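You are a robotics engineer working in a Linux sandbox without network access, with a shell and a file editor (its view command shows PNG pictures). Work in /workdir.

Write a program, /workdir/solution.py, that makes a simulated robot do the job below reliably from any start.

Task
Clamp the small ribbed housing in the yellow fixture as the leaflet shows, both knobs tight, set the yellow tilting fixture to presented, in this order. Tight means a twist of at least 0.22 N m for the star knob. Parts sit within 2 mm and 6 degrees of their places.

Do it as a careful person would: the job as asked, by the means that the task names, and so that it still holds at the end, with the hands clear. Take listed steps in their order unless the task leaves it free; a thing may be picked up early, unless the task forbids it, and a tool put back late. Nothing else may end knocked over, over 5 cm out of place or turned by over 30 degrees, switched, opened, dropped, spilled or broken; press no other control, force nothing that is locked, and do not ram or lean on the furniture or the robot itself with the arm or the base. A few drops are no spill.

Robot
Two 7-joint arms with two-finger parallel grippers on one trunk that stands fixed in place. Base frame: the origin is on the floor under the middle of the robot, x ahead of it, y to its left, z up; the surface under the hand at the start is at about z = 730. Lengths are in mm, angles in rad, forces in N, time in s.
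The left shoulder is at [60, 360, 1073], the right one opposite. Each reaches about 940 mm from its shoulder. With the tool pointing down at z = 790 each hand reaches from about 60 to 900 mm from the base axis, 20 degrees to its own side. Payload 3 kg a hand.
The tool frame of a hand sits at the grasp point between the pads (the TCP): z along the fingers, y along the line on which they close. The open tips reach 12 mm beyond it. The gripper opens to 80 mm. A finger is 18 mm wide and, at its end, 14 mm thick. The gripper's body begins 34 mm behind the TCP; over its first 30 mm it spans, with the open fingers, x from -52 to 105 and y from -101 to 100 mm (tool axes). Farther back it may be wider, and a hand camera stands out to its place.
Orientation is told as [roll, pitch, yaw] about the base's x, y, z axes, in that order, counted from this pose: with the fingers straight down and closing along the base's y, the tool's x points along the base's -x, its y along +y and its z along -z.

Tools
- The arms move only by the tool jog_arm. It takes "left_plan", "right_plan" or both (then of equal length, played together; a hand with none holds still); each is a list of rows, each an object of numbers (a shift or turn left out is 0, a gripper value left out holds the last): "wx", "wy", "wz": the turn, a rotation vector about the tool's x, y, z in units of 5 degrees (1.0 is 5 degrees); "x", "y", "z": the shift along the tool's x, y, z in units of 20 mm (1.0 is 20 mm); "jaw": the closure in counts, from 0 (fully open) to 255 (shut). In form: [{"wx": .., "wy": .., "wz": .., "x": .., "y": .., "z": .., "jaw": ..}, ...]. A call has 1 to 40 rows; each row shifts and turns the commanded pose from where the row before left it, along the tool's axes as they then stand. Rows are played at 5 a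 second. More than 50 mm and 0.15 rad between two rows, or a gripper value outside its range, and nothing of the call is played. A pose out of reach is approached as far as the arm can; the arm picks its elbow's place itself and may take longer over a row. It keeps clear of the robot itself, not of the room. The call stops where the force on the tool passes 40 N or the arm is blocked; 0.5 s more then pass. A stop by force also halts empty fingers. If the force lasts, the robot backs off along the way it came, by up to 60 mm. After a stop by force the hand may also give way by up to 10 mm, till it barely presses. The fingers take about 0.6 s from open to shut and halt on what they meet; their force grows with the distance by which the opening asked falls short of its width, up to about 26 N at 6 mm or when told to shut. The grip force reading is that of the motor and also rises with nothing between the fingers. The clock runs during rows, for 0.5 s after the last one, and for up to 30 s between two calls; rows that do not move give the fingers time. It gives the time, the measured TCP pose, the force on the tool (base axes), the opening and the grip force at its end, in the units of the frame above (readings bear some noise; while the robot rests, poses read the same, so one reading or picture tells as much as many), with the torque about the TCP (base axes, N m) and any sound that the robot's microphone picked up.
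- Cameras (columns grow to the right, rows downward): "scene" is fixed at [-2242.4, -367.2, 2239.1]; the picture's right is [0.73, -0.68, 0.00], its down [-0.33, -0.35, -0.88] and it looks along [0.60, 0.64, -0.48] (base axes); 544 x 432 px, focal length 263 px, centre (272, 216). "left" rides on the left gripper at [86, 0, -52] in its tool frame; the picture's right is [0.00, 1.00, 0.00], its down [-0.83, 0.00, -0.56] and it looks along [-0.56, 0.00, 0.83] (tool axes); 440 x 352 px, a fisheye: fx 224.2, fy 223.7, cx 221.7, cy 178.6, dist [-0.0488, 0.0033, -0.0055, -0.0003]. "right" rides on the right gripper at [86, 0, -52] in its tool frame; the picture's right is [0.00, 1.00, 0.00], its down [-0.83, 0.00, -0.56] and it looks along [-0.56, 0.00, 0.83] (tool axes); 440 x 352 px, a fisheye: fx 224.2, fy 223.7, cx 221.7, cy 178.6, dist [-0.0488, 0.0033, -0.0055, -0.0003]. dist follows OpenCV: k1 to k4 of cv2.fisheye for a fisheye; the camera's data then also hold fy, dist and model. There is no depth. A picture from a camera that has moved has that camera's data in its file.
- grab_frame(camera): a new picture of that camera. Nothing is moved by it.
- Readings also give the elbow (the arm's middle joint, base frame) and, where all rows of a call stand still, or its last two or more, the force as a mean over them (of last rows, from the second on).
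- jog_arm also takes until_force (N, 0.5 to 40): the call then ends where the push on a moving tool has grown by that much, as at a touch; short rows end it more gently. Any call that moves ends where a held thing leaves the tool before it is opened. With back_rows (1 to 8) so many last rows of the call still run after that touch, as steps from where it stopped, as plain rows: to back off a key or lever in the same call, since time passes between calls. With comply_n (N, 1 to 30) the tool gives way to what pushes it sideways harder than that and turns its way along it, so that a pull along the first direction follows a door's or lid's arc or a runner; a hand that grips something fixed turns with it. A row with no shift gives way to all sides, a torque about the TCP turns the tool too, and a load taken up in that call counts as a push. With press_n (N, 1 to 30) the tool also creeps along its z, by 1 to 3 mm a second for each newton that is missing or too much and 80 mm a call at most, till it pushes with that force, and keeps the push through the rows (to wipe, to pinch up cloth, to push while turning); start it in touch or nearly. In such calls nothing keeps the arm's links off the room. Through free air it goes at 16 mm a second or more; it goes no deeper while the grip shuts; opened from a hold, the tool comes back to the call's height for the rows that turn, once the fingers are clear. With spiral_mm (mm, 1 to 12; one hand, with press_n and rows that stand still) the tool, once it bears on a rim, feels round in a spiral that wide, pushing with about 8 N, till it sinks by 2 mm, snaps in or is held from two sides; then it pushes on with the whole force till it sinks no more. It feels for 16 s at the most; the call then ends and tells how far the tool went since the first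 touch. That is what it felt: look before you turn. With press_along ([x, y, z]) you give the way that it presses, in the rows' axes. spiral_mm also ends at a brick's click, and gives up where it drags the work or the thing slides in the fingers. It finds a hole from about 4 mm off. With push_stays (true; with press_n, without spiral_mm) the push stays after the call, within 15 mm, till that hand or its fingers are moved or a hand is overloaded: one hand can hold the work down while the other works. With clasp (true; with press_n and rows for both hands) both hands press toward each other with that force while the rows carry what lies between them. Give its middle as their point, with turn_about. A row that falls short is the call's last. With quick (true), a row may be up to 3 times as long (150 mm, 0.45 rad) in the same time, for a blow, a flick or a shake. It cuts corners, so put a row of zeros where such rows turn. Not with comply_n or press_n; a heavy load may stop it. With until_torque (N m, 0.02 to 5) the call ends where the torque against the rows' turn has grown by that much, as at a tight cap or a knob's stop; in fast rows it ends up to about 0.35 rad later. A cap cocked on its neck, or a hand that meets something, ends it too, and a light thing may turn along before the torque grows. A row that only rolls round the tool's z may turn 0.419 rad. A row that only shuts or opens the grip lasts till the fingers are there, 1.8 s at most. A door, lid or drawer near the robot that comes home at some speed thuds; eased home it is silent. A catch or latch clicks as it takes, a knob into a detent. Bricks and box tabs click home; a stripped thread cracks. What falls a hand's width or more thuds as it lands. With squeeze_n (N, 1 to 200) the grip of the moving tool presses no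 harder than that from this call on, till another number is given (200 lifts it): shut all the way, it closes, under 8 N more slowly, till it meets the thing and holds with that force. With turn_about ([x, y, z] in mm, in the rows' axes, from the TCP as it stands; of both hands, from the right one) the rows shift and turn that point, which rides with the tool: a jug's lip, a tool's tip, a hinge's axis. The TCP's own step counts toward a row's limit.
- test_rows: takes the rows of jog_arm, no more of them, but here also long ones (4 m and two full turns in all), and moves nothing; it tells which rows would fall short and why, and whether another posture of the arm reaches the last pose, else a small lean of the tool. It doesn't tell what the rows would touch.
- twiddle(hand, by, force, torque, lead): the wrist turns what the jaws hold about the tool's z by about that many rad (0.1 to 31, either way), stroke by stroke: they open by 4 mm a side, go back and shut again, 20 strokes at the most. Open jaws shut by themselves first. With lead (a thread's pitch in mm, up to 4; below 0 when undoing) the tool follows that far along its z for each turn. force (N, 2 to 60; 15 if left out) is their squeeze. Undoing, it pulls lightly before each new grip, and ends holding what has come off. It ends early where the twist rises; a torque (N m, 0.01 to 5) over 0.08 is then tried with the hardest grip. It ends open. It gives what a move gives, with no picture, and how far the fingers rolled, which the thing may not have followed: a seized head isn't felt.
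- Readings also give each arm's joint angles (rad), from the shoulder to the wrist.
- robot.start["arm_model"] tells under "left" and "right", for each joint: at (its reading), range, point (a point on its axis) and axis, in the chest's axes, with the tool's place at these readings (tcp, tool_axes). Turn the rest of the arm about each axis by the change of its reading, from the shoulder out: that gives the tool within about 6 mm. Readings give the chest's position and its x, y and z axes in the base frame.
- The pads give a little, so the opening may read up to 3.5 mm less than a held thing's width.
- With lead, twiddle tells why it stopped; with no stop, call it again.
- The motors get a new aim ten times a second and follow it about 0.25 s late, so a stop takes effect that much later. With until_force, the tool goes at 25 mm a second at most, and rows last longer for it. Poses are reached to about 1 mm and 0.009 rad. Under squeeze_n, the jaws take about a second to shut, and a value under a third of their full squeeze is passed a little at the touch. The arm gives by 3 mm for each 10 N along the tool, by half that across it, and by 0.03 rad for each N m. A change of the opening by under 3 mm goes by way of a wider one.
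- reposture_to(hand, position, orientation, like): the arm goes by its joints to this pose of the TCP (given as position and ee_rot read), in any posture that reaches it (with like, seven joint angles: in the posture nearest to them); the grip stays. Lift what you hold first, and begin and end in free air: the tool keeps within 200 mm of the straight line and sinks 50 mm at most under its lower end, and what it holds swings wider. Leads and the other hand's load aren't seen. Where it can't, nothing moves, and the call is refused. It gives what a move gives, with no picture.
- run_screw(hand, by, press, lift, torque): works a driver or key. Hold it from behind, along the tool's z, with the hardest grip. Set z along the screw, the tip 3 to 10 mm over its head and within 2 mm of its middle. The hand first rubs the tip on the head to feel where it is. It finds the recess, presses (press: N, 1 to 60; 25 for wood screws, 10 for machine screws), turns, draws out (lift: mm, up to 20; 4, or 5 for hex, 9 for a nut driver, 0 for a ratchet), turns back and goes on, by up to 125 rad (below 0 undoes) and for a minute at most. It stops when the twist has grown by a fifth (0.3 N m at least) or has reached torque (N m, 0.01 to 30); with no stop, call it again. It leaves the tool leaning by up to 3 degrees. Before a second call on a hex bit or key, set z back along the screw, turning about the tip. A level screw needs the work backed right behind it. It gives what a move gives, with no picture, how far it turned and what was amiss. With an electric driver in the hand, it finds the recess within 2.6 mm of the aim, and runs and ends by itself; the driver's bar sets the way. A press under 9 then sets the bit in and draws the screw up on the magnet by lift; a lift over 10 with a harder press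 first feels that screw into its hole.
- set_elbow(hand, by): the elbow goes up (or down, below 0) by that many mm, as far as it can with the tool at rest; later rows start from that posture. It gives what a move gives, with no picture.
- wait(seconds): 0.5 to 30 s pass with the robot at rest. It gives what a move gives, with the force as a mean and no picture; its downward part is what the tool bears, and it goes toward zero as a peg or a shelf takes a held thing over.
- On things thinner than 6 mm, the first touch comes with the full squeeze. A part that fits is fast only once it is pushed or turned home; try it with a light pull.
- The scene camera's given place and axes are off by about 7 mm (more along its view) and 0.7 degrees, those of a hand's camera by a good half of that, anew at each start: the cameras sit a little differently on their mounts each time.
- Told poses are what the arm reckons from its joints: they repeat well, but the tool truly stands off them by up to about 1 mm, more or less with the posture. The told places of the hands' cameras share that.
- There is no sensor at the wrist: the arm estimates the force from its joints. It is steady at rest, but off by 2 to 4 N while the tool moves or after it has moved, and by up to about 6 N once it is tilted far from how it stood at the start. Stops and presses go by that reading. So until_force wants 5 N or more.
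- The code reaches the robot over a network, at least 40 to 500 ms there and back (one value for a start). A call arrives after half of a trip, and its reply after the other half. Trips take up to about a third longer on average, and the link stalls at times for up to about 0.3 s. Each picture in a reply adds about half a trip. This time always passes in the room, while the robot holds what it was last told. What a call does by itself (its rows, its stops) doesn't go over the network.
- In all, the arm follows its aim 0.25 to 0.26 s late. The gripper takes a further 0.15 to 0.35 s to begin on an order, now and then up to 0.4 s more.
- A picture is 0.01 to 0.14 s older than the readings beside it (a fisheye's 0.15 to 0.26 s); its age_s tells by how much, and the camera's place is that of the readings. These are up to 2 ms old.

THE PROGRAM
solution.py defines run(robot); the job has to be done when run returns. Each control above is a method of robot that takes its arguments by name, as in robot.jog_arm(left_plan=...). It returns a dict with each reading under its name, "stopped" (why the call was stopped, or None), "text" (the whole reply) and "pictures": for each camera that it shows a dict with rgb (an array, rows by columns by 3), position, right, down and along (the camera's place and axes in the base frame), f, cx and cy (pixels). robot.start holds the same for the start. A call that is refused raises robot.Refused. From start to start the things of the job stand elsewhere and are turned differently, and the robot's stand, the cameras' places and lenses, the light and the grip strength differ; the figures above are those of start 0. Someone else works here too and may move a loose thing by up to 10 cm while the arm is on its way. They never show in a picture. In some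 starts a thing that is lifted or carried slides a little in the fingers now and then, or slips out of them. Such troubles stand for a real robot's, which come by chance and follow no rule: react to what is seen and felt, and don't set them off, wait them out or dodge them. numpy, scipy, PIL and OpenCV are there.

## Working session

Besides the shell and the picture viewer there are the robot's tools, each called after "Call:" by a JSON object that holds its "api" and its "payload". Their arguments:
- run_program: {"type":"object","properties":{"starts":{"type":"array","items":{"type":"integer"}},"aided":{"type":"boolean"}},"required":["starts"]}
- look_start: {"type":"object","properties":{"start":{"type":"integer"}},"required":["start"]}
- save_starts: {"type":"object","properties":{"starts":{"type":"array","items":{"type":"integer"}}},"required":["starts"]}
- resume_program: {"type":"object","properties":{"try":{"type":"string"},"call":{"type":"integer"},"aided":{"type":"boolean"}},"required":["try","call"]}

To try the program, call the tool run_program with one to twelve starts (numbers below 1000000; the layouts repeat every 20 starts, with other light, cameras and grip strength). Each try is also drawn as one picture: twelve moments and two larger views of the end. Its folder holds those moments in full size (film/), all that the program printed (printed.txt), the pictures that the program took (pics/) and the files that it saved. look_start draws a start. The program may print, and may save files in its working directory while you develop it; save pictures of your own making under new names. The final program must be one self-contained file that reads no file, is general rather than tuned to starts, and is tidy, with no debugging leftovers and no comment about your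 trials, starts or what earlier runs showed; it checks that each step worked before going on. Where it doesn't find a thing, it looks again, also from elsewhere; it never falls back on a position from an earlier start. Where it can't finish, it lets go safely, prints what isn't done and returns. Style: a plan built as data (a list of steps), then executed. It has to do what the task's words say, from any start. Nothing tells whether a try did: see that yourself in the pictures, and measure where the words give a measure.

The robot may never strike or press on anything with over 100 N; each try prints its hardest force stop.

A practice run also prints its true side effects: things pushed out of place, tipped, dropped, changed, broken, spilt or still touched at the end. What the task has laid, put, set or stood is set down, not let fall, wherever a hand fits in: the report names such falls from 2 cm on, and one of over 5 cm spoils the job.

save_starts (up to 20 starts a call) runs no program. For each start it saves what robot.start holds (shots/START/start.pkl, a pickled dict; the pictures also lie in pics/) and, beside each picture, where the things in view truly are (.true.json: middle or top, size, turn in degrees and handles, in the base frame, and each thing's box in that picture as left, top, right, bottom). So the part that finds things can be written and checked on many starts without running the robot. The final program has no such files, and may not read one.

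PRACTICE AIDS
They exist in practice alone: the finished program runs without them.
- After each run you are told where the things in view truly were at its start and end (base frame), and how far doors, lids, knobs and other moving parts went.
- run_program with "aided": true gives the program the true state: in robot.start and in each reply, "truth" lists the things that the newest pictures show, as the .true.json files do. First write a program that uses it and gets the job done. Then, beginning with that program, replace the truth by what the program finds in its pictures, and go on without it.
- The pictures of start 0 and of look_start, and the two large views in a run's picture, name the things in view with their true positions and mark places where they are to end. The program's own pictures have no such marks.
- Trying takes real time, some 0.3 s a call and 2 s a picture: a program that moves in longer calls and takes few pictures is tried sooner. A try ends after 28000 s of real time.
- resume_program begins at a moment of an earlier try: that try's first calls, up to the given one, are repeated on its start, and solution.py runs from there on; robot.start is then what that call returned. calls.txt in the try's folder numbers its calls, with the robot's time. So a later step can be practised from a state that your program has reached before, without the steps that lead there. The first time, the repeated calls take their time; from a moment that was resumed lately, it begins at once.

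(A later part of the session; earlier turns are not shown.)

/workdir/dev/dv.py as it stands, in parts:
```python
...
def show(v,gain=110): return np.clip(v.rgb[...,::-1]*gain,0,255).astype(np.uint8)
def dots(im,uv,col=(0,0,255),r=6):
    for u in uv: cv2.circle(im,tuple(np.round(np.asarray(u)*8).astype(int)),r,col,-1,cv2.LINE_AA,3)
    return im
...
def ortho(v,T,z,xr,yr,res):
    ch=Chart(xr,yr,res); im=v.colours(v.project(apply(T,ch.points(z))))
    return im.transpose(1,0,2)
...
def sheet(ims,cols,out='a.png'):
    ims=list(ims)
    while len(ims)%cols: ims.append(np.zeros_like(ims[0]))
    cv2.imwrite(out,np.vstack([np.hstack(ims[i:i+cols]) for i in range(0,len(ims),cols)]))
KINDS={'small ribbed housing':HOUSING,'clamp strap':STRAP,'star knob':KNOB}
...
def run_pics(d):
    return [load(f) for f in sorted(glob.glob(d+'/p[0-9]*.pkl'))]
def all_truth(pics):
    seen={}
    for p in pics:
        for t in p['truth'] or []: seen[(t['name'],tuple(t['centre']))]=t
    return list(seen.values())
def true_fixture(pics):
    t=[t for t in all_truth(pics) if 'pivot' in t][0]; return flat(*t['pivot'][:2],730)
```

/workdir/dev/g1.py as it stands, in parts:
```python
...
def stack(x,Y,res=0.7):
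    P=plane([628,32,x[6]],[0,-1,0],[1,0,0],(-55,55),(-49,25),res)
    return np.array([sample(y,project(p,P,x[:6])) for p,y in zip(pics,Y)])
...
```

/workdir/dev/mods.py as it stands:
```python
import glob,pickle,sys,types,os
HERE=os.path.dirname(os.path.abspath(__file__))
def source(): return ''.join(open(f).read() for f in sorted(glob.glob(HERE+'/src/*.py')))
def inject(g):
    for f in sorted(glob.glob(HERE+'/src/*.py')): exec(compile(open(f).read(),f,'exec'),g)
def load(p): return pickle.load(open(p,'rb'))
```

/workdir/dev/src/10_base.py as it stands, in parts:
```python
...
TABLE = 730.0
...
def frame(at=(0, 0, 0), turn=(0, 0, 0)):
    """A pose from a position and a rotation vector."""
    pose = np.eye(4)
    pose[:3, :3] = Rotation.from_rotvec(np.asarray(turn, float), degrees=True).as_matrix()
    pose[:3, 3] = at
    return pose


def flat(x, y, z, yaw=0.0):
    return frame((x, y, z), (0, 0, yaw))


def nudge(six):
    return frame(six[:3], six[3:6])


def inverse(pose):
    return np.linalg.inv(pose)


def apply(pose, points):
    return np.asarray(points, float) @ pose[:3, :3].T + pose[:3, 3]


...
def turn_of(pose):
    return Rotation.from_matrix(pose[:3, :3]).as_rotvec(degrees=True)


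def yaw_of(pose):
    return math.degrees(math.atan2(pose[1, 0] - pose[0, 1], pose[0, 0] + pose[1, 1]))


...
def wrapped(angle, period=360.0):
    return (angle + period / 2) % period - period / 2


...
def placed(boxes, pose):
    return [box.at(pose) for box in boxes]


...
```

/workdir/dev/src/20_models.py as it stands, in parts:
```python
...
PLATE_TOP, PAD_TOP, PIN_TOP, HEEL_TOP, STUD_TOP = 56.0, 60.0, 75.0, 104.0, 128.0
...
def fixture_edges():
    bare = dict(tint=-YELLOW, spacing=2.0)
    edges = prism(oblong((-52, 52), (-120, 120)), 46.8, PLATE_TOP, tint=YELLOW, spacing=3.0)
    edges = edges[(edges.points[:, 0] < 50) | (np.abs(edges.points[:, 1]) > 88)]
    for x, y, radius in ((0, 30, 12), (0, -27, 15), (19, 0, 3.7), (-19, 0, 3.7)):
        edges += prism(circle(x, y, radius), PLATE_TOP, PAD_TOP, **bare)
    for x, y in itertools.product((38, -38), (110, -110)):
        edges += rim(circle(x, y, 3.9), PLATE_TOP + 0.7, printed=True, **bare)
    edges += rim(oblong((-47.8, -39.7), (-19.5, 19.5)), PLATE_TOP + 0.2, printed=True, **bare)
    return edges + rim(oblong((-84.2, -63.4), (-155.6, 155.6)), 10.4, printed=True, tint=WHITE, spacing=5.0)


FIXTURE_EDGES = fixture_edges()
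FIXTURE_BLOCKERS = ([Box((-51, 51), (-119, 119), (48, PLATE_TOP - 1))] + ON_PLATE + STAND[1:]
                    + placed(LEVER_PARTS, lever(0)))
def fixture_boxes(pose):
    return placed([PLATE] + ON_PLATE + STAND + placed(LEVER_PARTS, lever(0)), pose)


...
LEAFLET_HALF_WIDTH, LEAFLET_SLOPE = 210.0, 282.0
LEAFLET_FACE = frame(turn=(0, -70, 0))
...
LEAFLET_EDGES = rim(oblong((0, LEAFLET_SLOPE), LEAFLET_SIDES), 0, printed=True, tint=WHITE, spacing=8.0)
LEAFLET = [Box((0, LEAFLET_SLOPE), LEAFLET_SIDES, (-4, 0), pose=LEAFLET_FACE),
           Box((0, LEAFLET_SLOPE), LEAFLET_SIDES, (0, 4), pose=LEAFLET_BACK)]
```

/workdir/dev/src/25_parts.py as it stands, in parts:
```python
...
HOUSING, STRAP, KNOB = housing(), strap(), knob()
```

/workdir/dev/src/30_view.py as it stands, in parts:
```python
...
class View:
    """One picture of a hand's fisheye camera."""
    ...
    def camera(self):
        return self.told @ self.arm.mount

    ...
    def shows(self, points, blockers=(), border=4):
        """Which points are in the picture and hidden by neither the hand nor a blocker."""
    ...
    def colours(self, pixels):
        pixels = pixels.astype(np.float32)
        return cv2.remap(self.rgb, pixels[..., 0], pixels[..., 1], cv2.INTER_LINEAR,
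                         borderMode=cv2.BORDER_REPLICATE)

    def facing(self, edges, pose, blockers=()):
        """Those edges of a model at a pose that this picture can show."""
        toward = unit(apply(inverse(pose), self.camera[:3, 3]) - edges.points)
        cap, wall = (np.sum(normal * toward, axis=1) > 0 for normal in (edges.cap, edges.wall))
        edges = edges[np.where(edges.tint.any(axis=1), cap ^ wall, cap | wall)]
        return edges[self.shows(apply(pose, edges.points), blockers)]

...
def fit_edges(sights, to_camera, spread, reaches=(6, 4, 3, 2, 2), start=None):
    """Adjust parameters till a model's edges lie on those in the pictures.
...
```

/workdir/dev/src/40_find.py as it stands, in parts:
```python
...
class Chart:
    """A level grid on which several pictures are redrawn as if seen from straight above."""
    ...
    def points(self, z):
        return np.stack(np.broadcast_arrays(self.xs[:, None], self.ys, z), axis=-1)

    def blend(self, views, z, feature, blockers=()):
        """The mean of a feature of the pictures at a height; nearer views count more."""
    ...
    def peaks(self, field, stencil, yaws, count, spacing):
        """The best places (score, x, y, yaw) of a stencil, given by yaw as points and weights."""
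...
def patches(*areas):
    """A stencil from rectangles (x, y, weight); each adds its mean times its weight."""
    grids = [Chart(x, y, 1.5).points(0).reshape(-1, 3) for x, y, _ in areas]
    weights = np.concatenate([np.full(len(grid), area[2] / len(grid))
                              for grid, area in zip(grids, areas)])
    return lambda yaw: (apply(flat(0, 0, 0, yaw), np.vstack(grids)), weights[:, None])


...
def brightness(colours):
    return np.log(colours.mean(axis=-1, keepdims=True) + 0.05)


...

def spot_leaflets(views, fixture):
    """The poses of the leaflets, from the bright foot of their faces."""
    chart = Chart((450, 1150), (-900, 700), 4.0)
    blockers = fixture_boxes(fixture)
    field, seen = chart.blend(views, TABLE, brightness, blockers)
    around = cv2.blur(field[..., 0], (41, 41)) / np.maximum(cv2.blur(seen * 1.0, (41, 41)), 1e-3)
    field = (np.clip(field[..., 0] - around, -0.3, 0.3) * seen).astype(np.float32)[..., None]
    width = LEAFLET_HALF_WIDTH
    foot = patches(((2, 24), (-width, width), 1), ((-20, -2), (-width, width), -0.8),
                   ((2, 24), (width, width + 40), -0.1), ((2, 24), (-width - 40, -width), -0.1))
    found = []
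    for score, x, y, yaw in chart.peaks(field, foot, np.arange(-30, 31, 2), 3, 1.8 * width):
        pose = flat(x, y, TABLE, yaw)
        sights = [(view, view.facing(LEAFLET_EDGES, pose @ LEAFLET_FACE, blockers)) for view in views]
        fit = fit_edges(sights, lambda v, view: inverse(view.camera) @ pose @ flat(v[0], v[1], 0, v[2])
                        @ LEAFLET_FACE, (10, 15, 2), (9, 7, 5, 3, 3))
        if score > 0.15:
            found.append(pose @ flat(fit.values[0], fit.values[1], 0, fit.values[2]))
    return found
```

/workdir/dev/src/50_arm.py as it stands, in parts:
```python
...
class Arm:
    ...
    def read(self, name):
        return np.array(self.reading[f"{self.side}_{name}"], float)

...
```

```bash
cd /workdir/dev; python - <<'E'
s=open('src/20_models.py').read()
s=s.replace("((0, 30, 12), (0, -27, 15), (19, 0, 3.7), (-19, 0, 3.7))","((0, 30, 11.9), (0, -27, 14.9), (19, 0, 3.5), (-19, 0, 3.5))").replace("PLATE_TOP, PAD_TOP, **bare)","PLATE_TOP - 0.3, PAD_TOP + 1, **bare)")
open('src/20_models.py','w').write(s)
s=open('src/40_find.py').read()
i=s.index("def spot_leaflets")
s=s[:i]+'''def fit_cameras(views, fixture):
    """How one arm's camera sits on its mount, and where the fixture is, from views of it."""
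    mount, pose = np.eye(4), fixture
    for _ in range(2):
        blockers = placed(FIXTURE_BLOCKERS, pose)
        sights = [(view, view.facing(FIXTURE_EDGES, pose, blockers)) for view in views]
        start = np.r_[mount[:3, 3], turn_of(mount), np.zeros(4)]
        level = flat(*pose[:2, 3], TABLE, yaw_of(pose))
        fit = fit_edges(sights, lambda v, view: inverse(view.told @ nudge(v)) @ level @ flat(*v[6:]),
                        (4, 4, 4, 0.5, 0.5, 0.5, 10, 10, 0.5, 3), (12, 9, 6, 4, 3, 2, 2), start)
        mount, pose = nudge(fit.values), level @ flat(*fit.values[6:])
    return mount, pose, fit.support


def fit_on_table(views, edges, pose, blockers, spread, reaches, within=np.eye(4)):
    """Shift and turn a thing on the table till it fits the pictures. Returns pose and fit."""
    def moved(values):
        return flat(*(pose[:3, 3] + [*values[:2], 0]), values[2]) @ frame(turn=turn_of(pose))

    sights = [(view, view.facing(edges, pose @ within, blockers)) for view in views]
    fit = fit_edges(sights, lambda values, view: inverse(view.camera) @ moved(values) @ within,
                    spread, reaches)
    return moved(fit.values), fit


def spot_leaflets(views, fixture):
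    """The poses of the leaflets, from the feet of their bright faces."""
    chart = Chart((450, 1200), (-1000, 700), 4.0)
    blockers = fixture_boxes(fixture)
    field, seen = chart.blend(views, TABLE, brightness, blockers)
    table = np.median(field[seen & (np.linalg.norm(chart.points(TABLE) - fixture[:3, 3], axis=-1) < 280)])
    field = np.clip((field - table - 0.3) / 0.15, -1, 1) * seen[..., None]
    width = LEAFLET_HALF_WIDTH
    foot = patches(((2, 24), (-width, width), 0.25), ((24, 120), (-width, width), 0.25),
                   ((-24, -2), (-width, width), -0.4),
                   ((2, 24), (width, width + 50), -0.05), ((2, 24), (-width - 50, -width), -0.05))
    found = []
    for score, x, y, yaw in chart.peaks(field, foot, np.arange(-30, 31, 2), 3, 1.8 * width):
        pose, fit = fit_on_table(views, LEAFLET_EDGES, flat(x, y, TABLE, yaw), blockers, (10, 20, 2),
                                 (12, 9, 6, 4, 3), LEAFLET_FACE)
        print('   leaflet', round(float(score), 2), x, y, yaw, fit.values, round(fit.support, 2)) #DEV
        if score > 0.45:
            found.append(pose)
    return found


def edge_directions(colours):
    """For each cell, the direction of its edge as a doubled angle; shorter for a faint edge."""
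    smooth = cv2.GaussianBlur(np.sqrt(np.maximum(colours, 0)), (0, 0), 0.6)
    dx, dy = np.gradient(smooth, axis=(0, 1))
    xx, yy, xy = (dx * dx).mean(-1), (dy * dy).mean(-1), (dx * dy).mean(-1)
    return np.stack([xx - yy, 2 * xy], axis=-1) / (xx + yy + 0.015 ** 2)[..., None]


def outline_stencil(edges):
    def stencil(yaw):
        turn = flat(0, 0, 0, yaw)
        along = apply(turn, edges.along)
        weights = np.c_[along[:, 1] ** 2 - along[:, 0] ** 2, -2 * along[:, 0] * along[:, 1]]
        return apply(turn, edges.points), weights / len(edges)
    return stencil


def spot_parts(views, kind, chart, blockers, count):
    """Places where the outline of a kind's top shows: (pose, score, fit), the best first."""
    field, _ = chart.blend(views, TABLE + kind.height, edge_directions, blockers)
    top = kind.edges[kind.edges.points[:, 2] == kind.height]
    found = []
    for score, x, y, yaw in chart.peaks(field, outline_stencil(top), np.arange(0, kind.period, 6), count, 25):
        pose = flat(x, y, TABLE, yaw)
        nearest = sorted(views, key=lambda view: (not view.shows(pose[None, :3, 3], blockers)[0],
                                                  np.linalg.norm(view.camera[:3, 3] - pose[:3, 3])))
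        pose, fit = fit_on_table(nearest[:3], kind.edges, pose, blockers + placed(kind.walls, pose),
                                 (2, 2, 4), (3, 2, 2))
        found.append((pose, score, fit))
    return found


'''
open('src/40_find.py','w').write(s)
E
cat >> dv.py <<'E'
def calibrated(d):
    pics=run_pics(d); arms={s:types.SimpleNamespace(mount=np.eye(4),side=s) for s in ('left','right')}
    views=[View(p,arms[p['side']],p['width']) for p in pics]
    for k,(v,p) in enumerate(zip(views,pics)): v.pic=p; v.name=k
    F=true_fixture(pics)
    for s,a in arms.items():
        a.mount,F,sup=fit_cameras([v for v in views if v.arm is a and v.pic['tag'] in ('survey','cal')][:5],F@flat(4,-3,0,1))
    return pics,views,F
E
cat > t5.py <<'E'
from dv import *
dirs=sorted(glob.glob('../runs/015_*')+glob.glob('../runs/016_*'))
for d in dirs:
    pics,views,F=calibrated(d); tr=all_truth(pics); t0=time.time()
    sv=[v for v in views if v.pic['tag']=='survey']
    print(d[-7:],[(t['centre'][:2],t['yaw']+90) for t in tr if t['name']=='leaflet'])
    L=spot_leaflets(sv,F)
    print('   ->',[(np.round(apply(l,(96.5,0,0))[:2]),round(yaw_of(l))) for l in L])
E
python t5.py 2>&1 | cut -c1-130
```

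```text
_start0 [([868.0, 108.0], 2.0)]
   leaflet 0.51 894.0 100.0 0 [-8.31 -5.48  2.25] 0.31
   leaflet 0.44 906.0 -736.0 10 [-13.36  28.89   0.3 ] 0.22
   leaflet 0.41 486.0 48.0 0 [ 6.85 -6.67  0.02] 0.3
   -> [(array([982.,  98.]), 2)]
start16 [([1014.0, 15.0], -4.0)]
   leaflet 0.51 926.0 24.0 -4 [-5.14 -1.74  0.34] 0.7
   leaflet 0.43 1170.0 436.0 0 [23.33 -1.57 -1.65] 0.51
   leaflet 0.41 1042.0 -752.0 28 [-2.03  2.18  0.83] 0.32
   -> [(array([1017.,   16.]), -4)]
start21 [([865.0, 148.0], 5.0)]
   leaflet 0.49 778.0 140.0 6 [-4.74  2.57 -1.42] 0.71
   leaflet 0.44 870.0 -636.0 22 [-14.3   13.46  -0.31] 0.26
   leaflet 0.4 1034.0 -212.0 0 [19.68 10.25  0.39] 0.96
   -> [(array([869., 150.]), 5)]
start22 [([925.0, 4.0], -1.0)]
   leaflet 0.55 838.0 4.0 0 [-4.59  1.44 -0.52] 0.67
   leaflet 0.51 830.0 -664.0 0 [-4.63 38.55  0.21] 0.74
   leaflet 0.37 1074.0 396.0 -4 [11.74 -2.88  0.92] 0.37
   -> [(array([930.,   5.]), -1), (array([ 922., -625.]), 0)]
start23 [([793.0, 114.0], 14.0)]
   leaflet 0.54 802.0 80.0 16 [-5.62  8.19 -0.87] 0.2
   leaflet 0.4 906.0 -744.0 10 [ -0.45 -22.35   2.63] 0.3
   leaflet 0.38 1002.0 420.0 0 [20.56 -4.93 -0.85] 0.47
   -> [(array([890., 113.]), 15)]
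start24 [([845.0, 24.0], -7.0)]
   leaflet 0.59 842.0 20.0 -6 [-1.14  2.11 -0.32] 0.24
   leaflet 0.42 914.0 -696.0 20 [  4.91 -19.35   1.44] 0.28
   leaflet 0.37 1042.0 392.0 0 [17.18  4.44 -0.62] 0.48
   -> [(array([937.,  11.]), -6)]
start25 [([971.0, -48.0], -2.0)]
   leaflet 0.55 990.0 -48.0 0 [ 0.92  2.12 -0.65] 0.22
   leaflet 0.42 1114.0 -408.0 10 [-9.56 -2.92 -3.01] 0.23
   leaflet 0.41 1150.0 388.0 0 [23.82  2.08  1.03] 0.63
   -> [(array([1087.,  -47.]), -1)]
start26 [([915.0, 67.0], 2.0)]
   leaflet 0.56 1046.0 -168.0 4 [-1.58 30.84 -2.84] 0.4
   leaflet 0.41 914.0 -640.0 20 [-8.04  9.19  0.78] 0.28
   leaflet 0.41 538.0 -4.0 0 [ 4.62 -5.23  0.27] 0.24
   -> [(array([1141., -135.]), 1)]
start27 [([917.0, 153.0], 0.0)]
   leaflet 0.5 934.0 152.0 2 [ 1.61  0.78 -1.08] 0.31
   leaflet 0.42 914.0 -588.0 20 [-6.44  6.38  0.78] 0.25
   leaflet 0.41 538.0 56.0 0 [ 4.77 -1.45  1.3 ] 0.07
   -> [(array([1032.,  154.]), 1)]
start28 [([932.0, 22.0], 0.0)]
   leaflet 0.52 1070.0 -224.0 2 [3.06 1.64 3.48] 0.23
   leaflet 0.41 538.0 -52.0 0 [4.32 0.87 0.17] 0.26
   leaflet 0.38 942.0 -720.0 12 [-11.36  31.91   1.31] 0.25
   -> [(array([1169., -213.]), 5)]
start29 [([916.0, 204.0], -2.0)]
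   leaflet 0.59 826.0 208.0 -2 [-2.88  0.34 -0.32] 0.75
   leaflet 0.43 914.0 -592.0 20 [-6.79 12.48  1.02] 0.24
   leaflet 0.4 1114.0 -120.0 2 [30.61  5.07  0.16] 0.61
   -> [(array([920., 204.]), -2)]
```

```bash
cd /workdir/dev; cat > t6.py <<'E'
from dv import *
ims=[]
for d in ('../runs/016_start26','../runs/016_start23'):
    pics,views,F=calibrated(d); sv=[v for v in views if v.pic['tag']=='survey']
    ch=Chart((200,1200),(-900,700),2.0)
    f,seen=ch.blend(sv,730,lambda c:c,fixture_boxes(F))
    ims.append(np.ascontiguousarray(np.clip(f[::-1,::-1,::-1]*110,0,255).astype(np.uint8)))
top=np.hstack(ims); bot=np.hstack([cv2.resize(show(v),(400,320)) for v in sv])
cv2.imwrite('a.png',np.vstack([top,bot]))
E
python t6.py
```

```text
(no output)
```

View /workdir/dev/a.png

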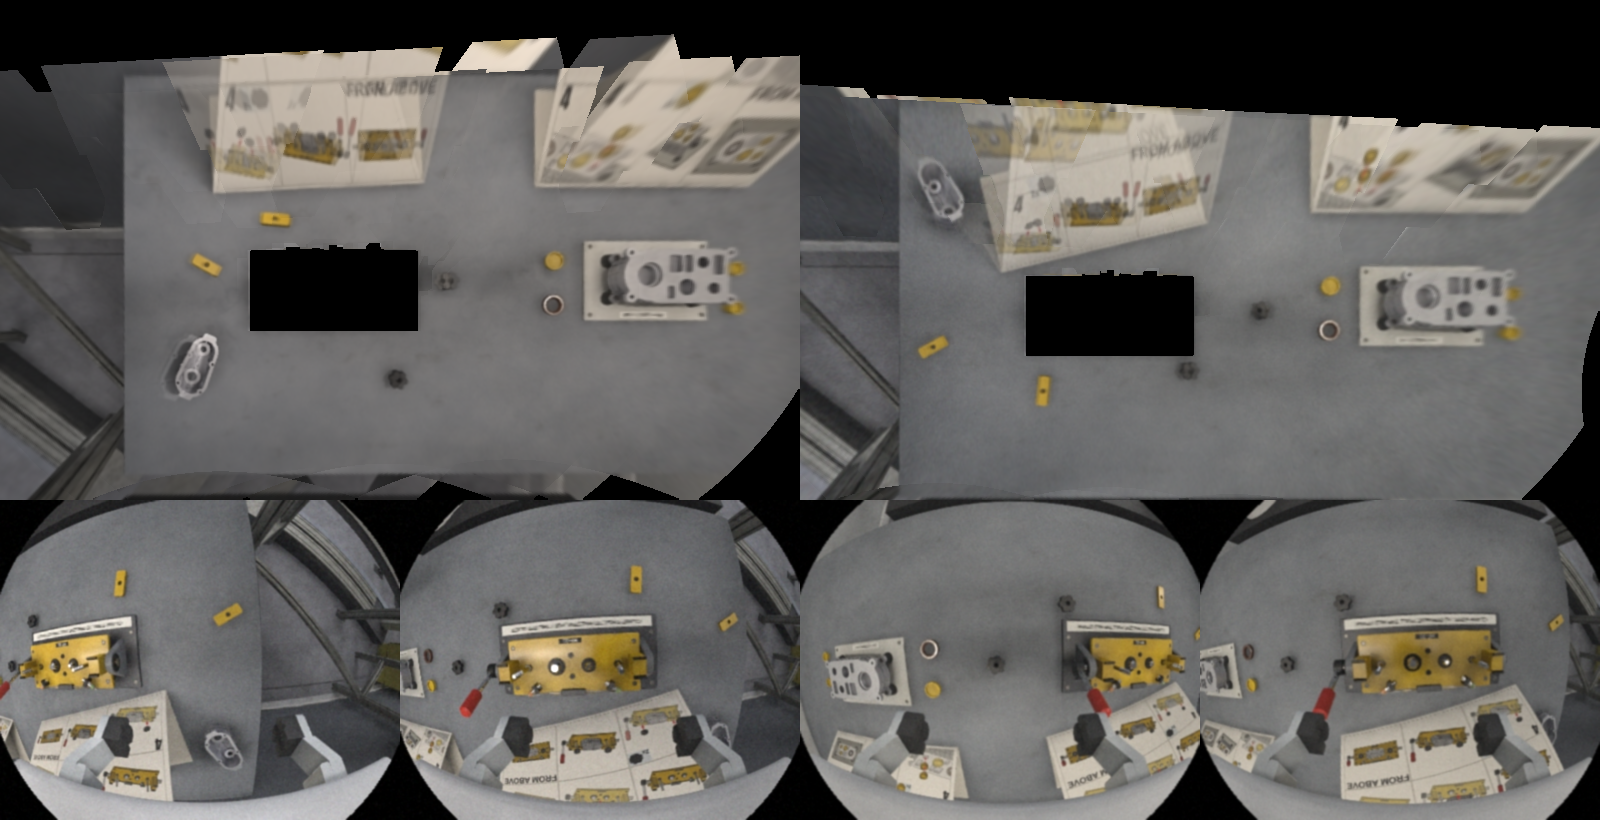

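```bash
cd /workdir/dev; python - <<'E'
s=open('src/40_find.py').read()
s=s.replace("np.log(colours.mean(axis=-1, keepdims=True) + 0.05)","np.log(colours[..., :1] + 0.05)").replace("(field - table - 0.3) / 0.15","(field - table - 0.15) / 0.12")
s=s.replace("        print('   leaflet'","        if score > 0.3: print('   leaflet'").replace("Chart((450, 1200), (-1000, 700), 4.0)","Chart((450, 1120), (-1000, 700), 4.0)")
open('src/40_find.py','w').write(s)
E
sed -i "s/^    print('   ->'.*//" t5.py; python t5.py 2>&1 | cut -c1-130
cat > t7.py <<'E'
from dv import *
import sys
dirs=sorted(glob.glob('../runs/015_*')+glob.glob('../runs/016_*'))
for d in dirs:
    pics,views,F=calibrated(d); tr=all_truth(pics); t0=time.time()
    sv=[v for v in views if v.pic['tag']=='survey']
    L=spot_leaflets(sv,F); B=fixture_boxes(F)+[b for l in L for b in placed(LEAFLET,l)]
    ch=Chart((240,1000),(F[1,3]-520,F[1,3]+520),2.0)
    for nm,K in KINDS.items():
        out=[]
        for pose,score,fit in spot_parts(sv,K,ch,B,5):
            t=min([t for t in tr],key=lambda t:np.linalg.norm(t['centre'][:2]-pose[:2,3])); e=np.linalg.norm(t['centre'][:2]-pose[:2,3])
            tag=f"OK{e:.1f}/{wrapped(yaw_of(pose)-t['yaw'],K.period):.0f}" if t['name']==nm and e<8 else (t['name'][-4:] if e<40 else '%d,%d'%tuple(pose[:2,3]-F[:2,3]))
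            out.append(f'{tag}:{score:.2f},{fit.support:.2f}')
        print(d[-2:],K.name[0],' '.join(out))
E
python t7.py | grep -v leaflet
```

```text
_start0 [([868.0, 108.0], 2.0)]
   leaflet 0.73 778.0 -540.0 0 [-3.09 15.64  0.4 ] 0.63
   leaflet 0.71 778.0 104.0 2 [-2.55  2.74 -0.01] 0.62
   leaflet 0.38 1006.0 552.0 -6 [ 5.15 -0.09 -4.29] 0.18
start16 [([1014.0, 15.0], -4.0)]
   leaflet 0.8 922.0 24.0 -4 [-1.15 -1.71  0.34] 0.7
   leaflet 0.72 926.0 -680.0 0 [-0.73  7.22  0.21] 0.75
   leaflet 0.38 1118.0 440.0 0 [  8.94 -19.91   0.37] 0.15
start21 [([865.0, 148.0], 5.0)]
   leaflet 0.77 774.0 144.0 4 [-0.77 -1.31  0.55] 0.72
   leaflet 0.72 778.0 -584.0 0 [-0.95  8.72  0.53] 0.64
   leaflet 0.39 1034.0 -212.0 0 [19.68 10.25  0.39] 0.96
start22 [([925.0, 4.0], -1.0)]
   leaflet 0.77 834.0 0.0 0 [-0.61  5.47 -0.52] 0.67
   leaflet 0.7 826.0 -640.0 0 [-0.62 14.86  0.22] 0.73
   leaflet 0.45 1074.0 416.0 -4 [13.7  11.94  0.88] 0.44
start23 [([793.0, 114.0], 14.0)]
   leaflet 0.76 702.0 92.0 14 [ 0.03  0.52 -0.58] 0.58
   leaflet 0.71 774.0 -544.0 0 [-0.27 15.93 -0.02] 0.75
   leaflet 0.33 1002.0 536.0 -6 [29.66  4.11 -0.9 ] 0.3
start24 [([845.0, 24.0], -7.0)]
   leaflet 0.81 750.0 32.0 -6 [ 0.67  4.01 -0.82] 0.65
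   leaflet 0.74 826.0 -632.0 0 [-2.14  7.44  0.14] 0.69
   leaflet 0.43 1058.0 484.0 -8 [ 22.39 -18.02  -1.22] 0.24
start25 [([971.0, -48.0], -2.0)]
   leaflet 0.78 882.0 -44.0 -2 [-2.22 -1.25  0.15] 0.7
   leaflet 0.73 874.0 -636.0 0 [0.35 8.53 0.08] 0.6
   leaflet 0.39 1118.0 392.0 -2 [ 5.5  17.94  0.13] 0.27
start26 [([915.0, 67.0], 2.0)]
   leaflet 0.76 822.0 64.0 2 [0.65 0.85 0.5 ] 0.56
   leaflet 0.71 826.0 -592.0 0 [-1.4  14.92  0.15] 0.62
   leaflet 0.4 1050.0 -240.0 4 [12.58 -4.23  3.62] 0.24
start27 [([917.0, 153.0], 0.0)]
   leaflet 0.75 830.0 152.0 0 [-2.95  1.09 -0.06] 0.54
   leaflet 0.73 826.0 -544.0 0 [-1.1  17.73 -0.06] 0.65
   leaflet 0.32 974.0 -892.0 8 [ 0.92  4.91 -1.99] 0.25
start28 [([932.0, 22.0], 0.0)]
   leaflet 0.81 842.0 20.0 0 [-2.81  3.64  0.09] 0.69
   leaflet 0.7 826.0 -636.0 0 [-2.07  8.65  0.17] 0.66
   leaflet 0.38 1070.0 -284.0 2 [  7.42 -10.55   3.11] 0.2
start29 [([916.0, 204.0], -2.0)]
   leaflet 0.81 822.0 208.0 -2 [ 1.11  0.34 -0.32] 0.75
   leaflet 0.74 826.0 -536.0 0 [-1.42 10.13  0.2 ] 0.61
   leaflet 0.36 1118.0 -164.0 2 [29.68  8.31  0.65] 0.5
t0 h OK0.7/0:0.70,0.64 -223,495:0.31,0.27 85,464:0.29,0.27 142,-25:0.28,0.31 324,-465:0.28,0.30
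t0 s OK1.2/0:0.88,0.79 OK1.5/1:0.87,0.73 -73,-127:0.71,0.71 -74,126:0.69,0.78 344,227:0.55,0.58
t0 k OK0.8/-29:0.55,0.62 OK1.9/28:0.54,0.59 plug:0.48,0.46 seal:0.48,0.33 sing:0.35,0.35
16 h OK1.3/-0:0.72,0.70 -404,470:0.40,0.35 -390,447:0.32,0.36 -225,488:0.32,0.33 -417,491:0.29,0.48
16 s OK1.2/0:0.87,0.70 OK1.4/0:0.84,0.82 106,440:0.48,0.26 -412,473:0.43,0.41 -371,493:0.43,0.36
16 k OK1.4/-29:0.58,0.62 OK1.6/30:0.52,0.60 plug:0.51,0.54 seal:0.50,0.35 sing:0.37,0.37
21 h OK1.7/0:0.69,0.67 -228,499:0.29,0.34 293,-433:0.29,0.24 84,454:0.28,0.28 sing:0.27,0.34
21 s OK1.8/-0:0.88,0.72 OK0.8/0:0.88,0.76 113,445:0.48,0.33 -162,441:0.43,0.27 113,493:0.42,0.35
21 k OK2.0/-29:0.58,0.55 OK2.3/29:0.52,0.53 plug:0.48,0.40 seal:0.47,0.35 sing:0.33,0.40
22 h OK1.7/-1:0.65,0.60 -332,454:0.36,0.26 -217,493:0.32,0.27 94,463:0.30,0.24 sing:0.29,0.32
22 s OK2.2/-0:0.88,0.61 OK2.2/0:0.84,0.74 276,-487:0.47,0.30 sing:0.46,0.44 sing:0.46,0.38
22 k OK1.1/30:0.69,0.61 OK0.4/30:0.62,0.56 seal:0.48,0.37 plug:0.48,0.46 sing:0.33,0.36
23 h OK2.5/0:0.68,0.65 -212,495:0.31,0.34 sing:0.30,0.36 204,233:0.29,0.23 92,456:0.28,0.25
23 s OK1.5/-0:0.89,0.65 OK1.4/-0:0.85,0.59 123,492:0.46,0.31 101,449:0.42,0.29 sing:0.42,0.48
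23 k OK2.5/27:0.61,0.49 OK1.6/-27:0.54,0.47 seal:0.49,0.35 plug:0.46,0.37 sing:0.41,0.49
24 h OK1.1/-0:0.69,0.69 -328,451:0.34,0.24 -225,496:0.32,0.34 -345,428:0.32,0.22 84,450:0.31,0.29
24 s OK1.5/0:0.91,0.78 OK1.8/-0:0.88,0.58 -353,479:0.47,0.29 113,445:0.47,0.40 -162,440:0.43,0.29
24 k OK0.4/30:0.65,0.60 OK1.7/-25:0.48,0.53 seal:0.47,0.33 plug:0.47,0.49 sing:0.38,0.44
25 h OK0.6/-0:0.69,0.70 -348,431:0.34,0.24 sing:0.33,0.30 -223,492:0.32,0.30 -369,447:0.31,0.28
25 s OK0.8/0:0.90,0.80 OK1.7/-1:0.89,0.73 102,445:0.47,0.32 -396,468:0.47,0.37 -370,492:0.45,0.28
25 k OK0.6/29:0.57,0.58 OK1.8/-30:0.57,0.62 plug:0.48,0.44 seal:0.47,0.34 sing:0.43,0.38
26 h OK1.9/-0:0.75,0.71 -235,492:0.31,0.26 288,-431:0.30,0.22 328,-466:0.30,0.32 sing:0.29,0.28
26 s OK1.6/0:0.88,0.68 OK1.1/-0:0.86,0.71 -364,489:0.45,0.29 -345,474:0.43,0.27 99,444:0.42,0.27
26 k OK0.5/-30:0.61,0.57 plug:0.49,0.40 seal:0.49,0.31 OK2.8/29:0.48,0.46 sing:0.42,0.35
27 h OK2.7/-1:0.65,0.62 -345,429:0.31,0.25 327,-467:0.30,0.33 -226,485:0.30,0.26 -300,460:0.28,0.23
27 s OK1.8/1:0.84,0.73 OK0.2/1:0.82,0.67 -348,479:0.44,0.27 -157,440:0.43,0.27 trap:0.43,0.35
27 k OK0.5/-30:0.65,0.62 OK1.3/-28:0.64,0.60 plug:0.47,0.53 seal:0.46,0.35 sing:0.39,0.31
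28 h OK1.1/0:0.69,0.66 -221,492:0.33,0.27 -346,424:0.33,0.20 -329,448:0.31,0.22 78,460:0.30,0.23
28 s OK0.1/-1:0.88,0.79 OK0.5/-0:0.84,0.73 107,442:0.47,0.32 106,492:0.45,0.28 -162,439:0.44,0.32
28 k OK0.4/-29:0.71,0.60 OK0.4/-27:0.60,0.53 plug:0.49,0.43 seal:0.46,0.41 sing:0.34,0.37
29 h OK1.2/-0:0.61,0.58 -231,496:0.31,0.20 290,-429:0.30,0.21 -362,444:0.29,0.22 144,290:0.28,0.19
29 s OK1.0/-0:0.89,0.59 OK0.8/-1:0.86,0.74 -164,442:0.46,0.27 100,448:0.44,0.31 -365,492:0.43,0.27
29 k OK0.9/-28:0.56,0.55 OK1.8/28:0.55,0.55 plug:0.48,0.37 seal:0.47,0.31 sing:0.42,0.42
```

```bash
cd /workdir/dev; sed -i '/#DEV/d; s/if score > 0.45:/if score > 0.58:/' src/40_find.py; cat > t3.py <<'E'
from dv import *
arm=types.SimpleNamespace(mount=np.eye(4))
rows=[]; K=KNOB; xr=yr=(-24,24); res=0.11
for n,T in (('004_start6/kno0',flat(445,-93,730,47)),('004_start6/kno1',flat(445,-93,730,47)),('004_start6/kno2',flat(445,-93,730,47)),('010_start17/k_pre',flat(579,-136,730,149))):
    p=load(f'../runs/{n}.pkl'); v=View(p,arm,p['width'])
    c=spot_parts([v],K,Chart((T[0,3]-20,T[0,3]+20),(T[1,3]-20,T[1,3]+20),1.0),[],1)[0]; T2=c[0]; print(wrapped(yaw_of(T2)-yaw_of(T),60),c[1:])
    im=np.ascontiguousarray(np.clip(ortho(v,T2,K.height,xr,yr,res)[...,::-1]*230,0,255).astype(np.uint8))
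    P=K.edges.points; rows.append(dots(im,(P[:,:2]-[xr[0],yr[0]])/res,r=8))
for n in ('010_start17/k_lift','007_start6/k_lift','010_start17/k_over','010_start17/k_down'):
    try: p=load(f'../runs/{n}.pkl')
    except Exception: rows.append(np.zeros_like(rows[0])); continue
    v=View(p,arm,p['width']); print(p['width'])
    rows.append(cv2.resize(show(v,230)[200:320,160:280],rows[0].shape[:2],interpolation=cv2.INTER_CUBIC))
sheet(rows,4)
E
python t3.py; grep -i "knob\|grip" ../runs/010_start17/printed.txt | tail -8 | cut -c1-170
```

```text
-29.9684490520697 (np.float32(0.6459842), Fit(values=array([ 0.48,  0.12, -0.97]), support=np.float64(0.43914337949556076), count=115))
-28.086139011023015 (np.float32(0.6418853), Fit(values=array([ 0.51, -0.25,  0.91]), support=np.float64(0.4843720234796375), count=115))
27.773796528792573 (np.float32(0.720929), Fit(values=array([0.29, 0.13, 2.77]), support=np.float64(0.6163879668885235), count=115))
-28.482813776320455 (np.float32(0.559455), Fit(values=array([ 0.28, -0.62,  0.52]), support=np.float64(0.36170119865411343), count=115))
32.5
32.6
32.5
32.5
left grip 255 w 54.1 f 43.8 F [-0.5, 0.7, -1.1] T [-0.15, -0.06, 0.02] p [390.2, 287.0, 766.2] t 9.3
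left grip 0 w 80.1 f 0.0 F [0.9, 0.7, 0.1] T [-0.12, 0.14, 0.1] p [578.0, 82.3, 825.9] t 21.2
left grip 255 w 21.3 f 43.6 F [1.2, 1.1, 0.9] T [-0.12, 0.14, 0.07] p [611.2, 399.9, 743.6] t 31.5
left grip 128 w 39.3 f 0.1 F [0.8, 0.6, -0.1] T [-0.09, 0.04, 0.03] p [578.4, 162.4, 847.7] t 41.8
   truth star knob [579.0, -136.0, 740.0] 149.0 0 [730.0, 751.0]
right grip 255 w 32.5 f 44.2 F [-1.4, -0.6, 2.1] T [0.01, -0.08, 0.09] p [578.8, -135.4, 752.4] t 56.5
[{'name': 'star knob', 'centre': [578.0, 162.0, 862.0], 'size': [34.0, 34.0, 21.0], 'yaw': 120.0, 'tilt': 0, 'foot_top_z': [851.0, 872.0]}, {'name': 'star knob', 'centre'
```

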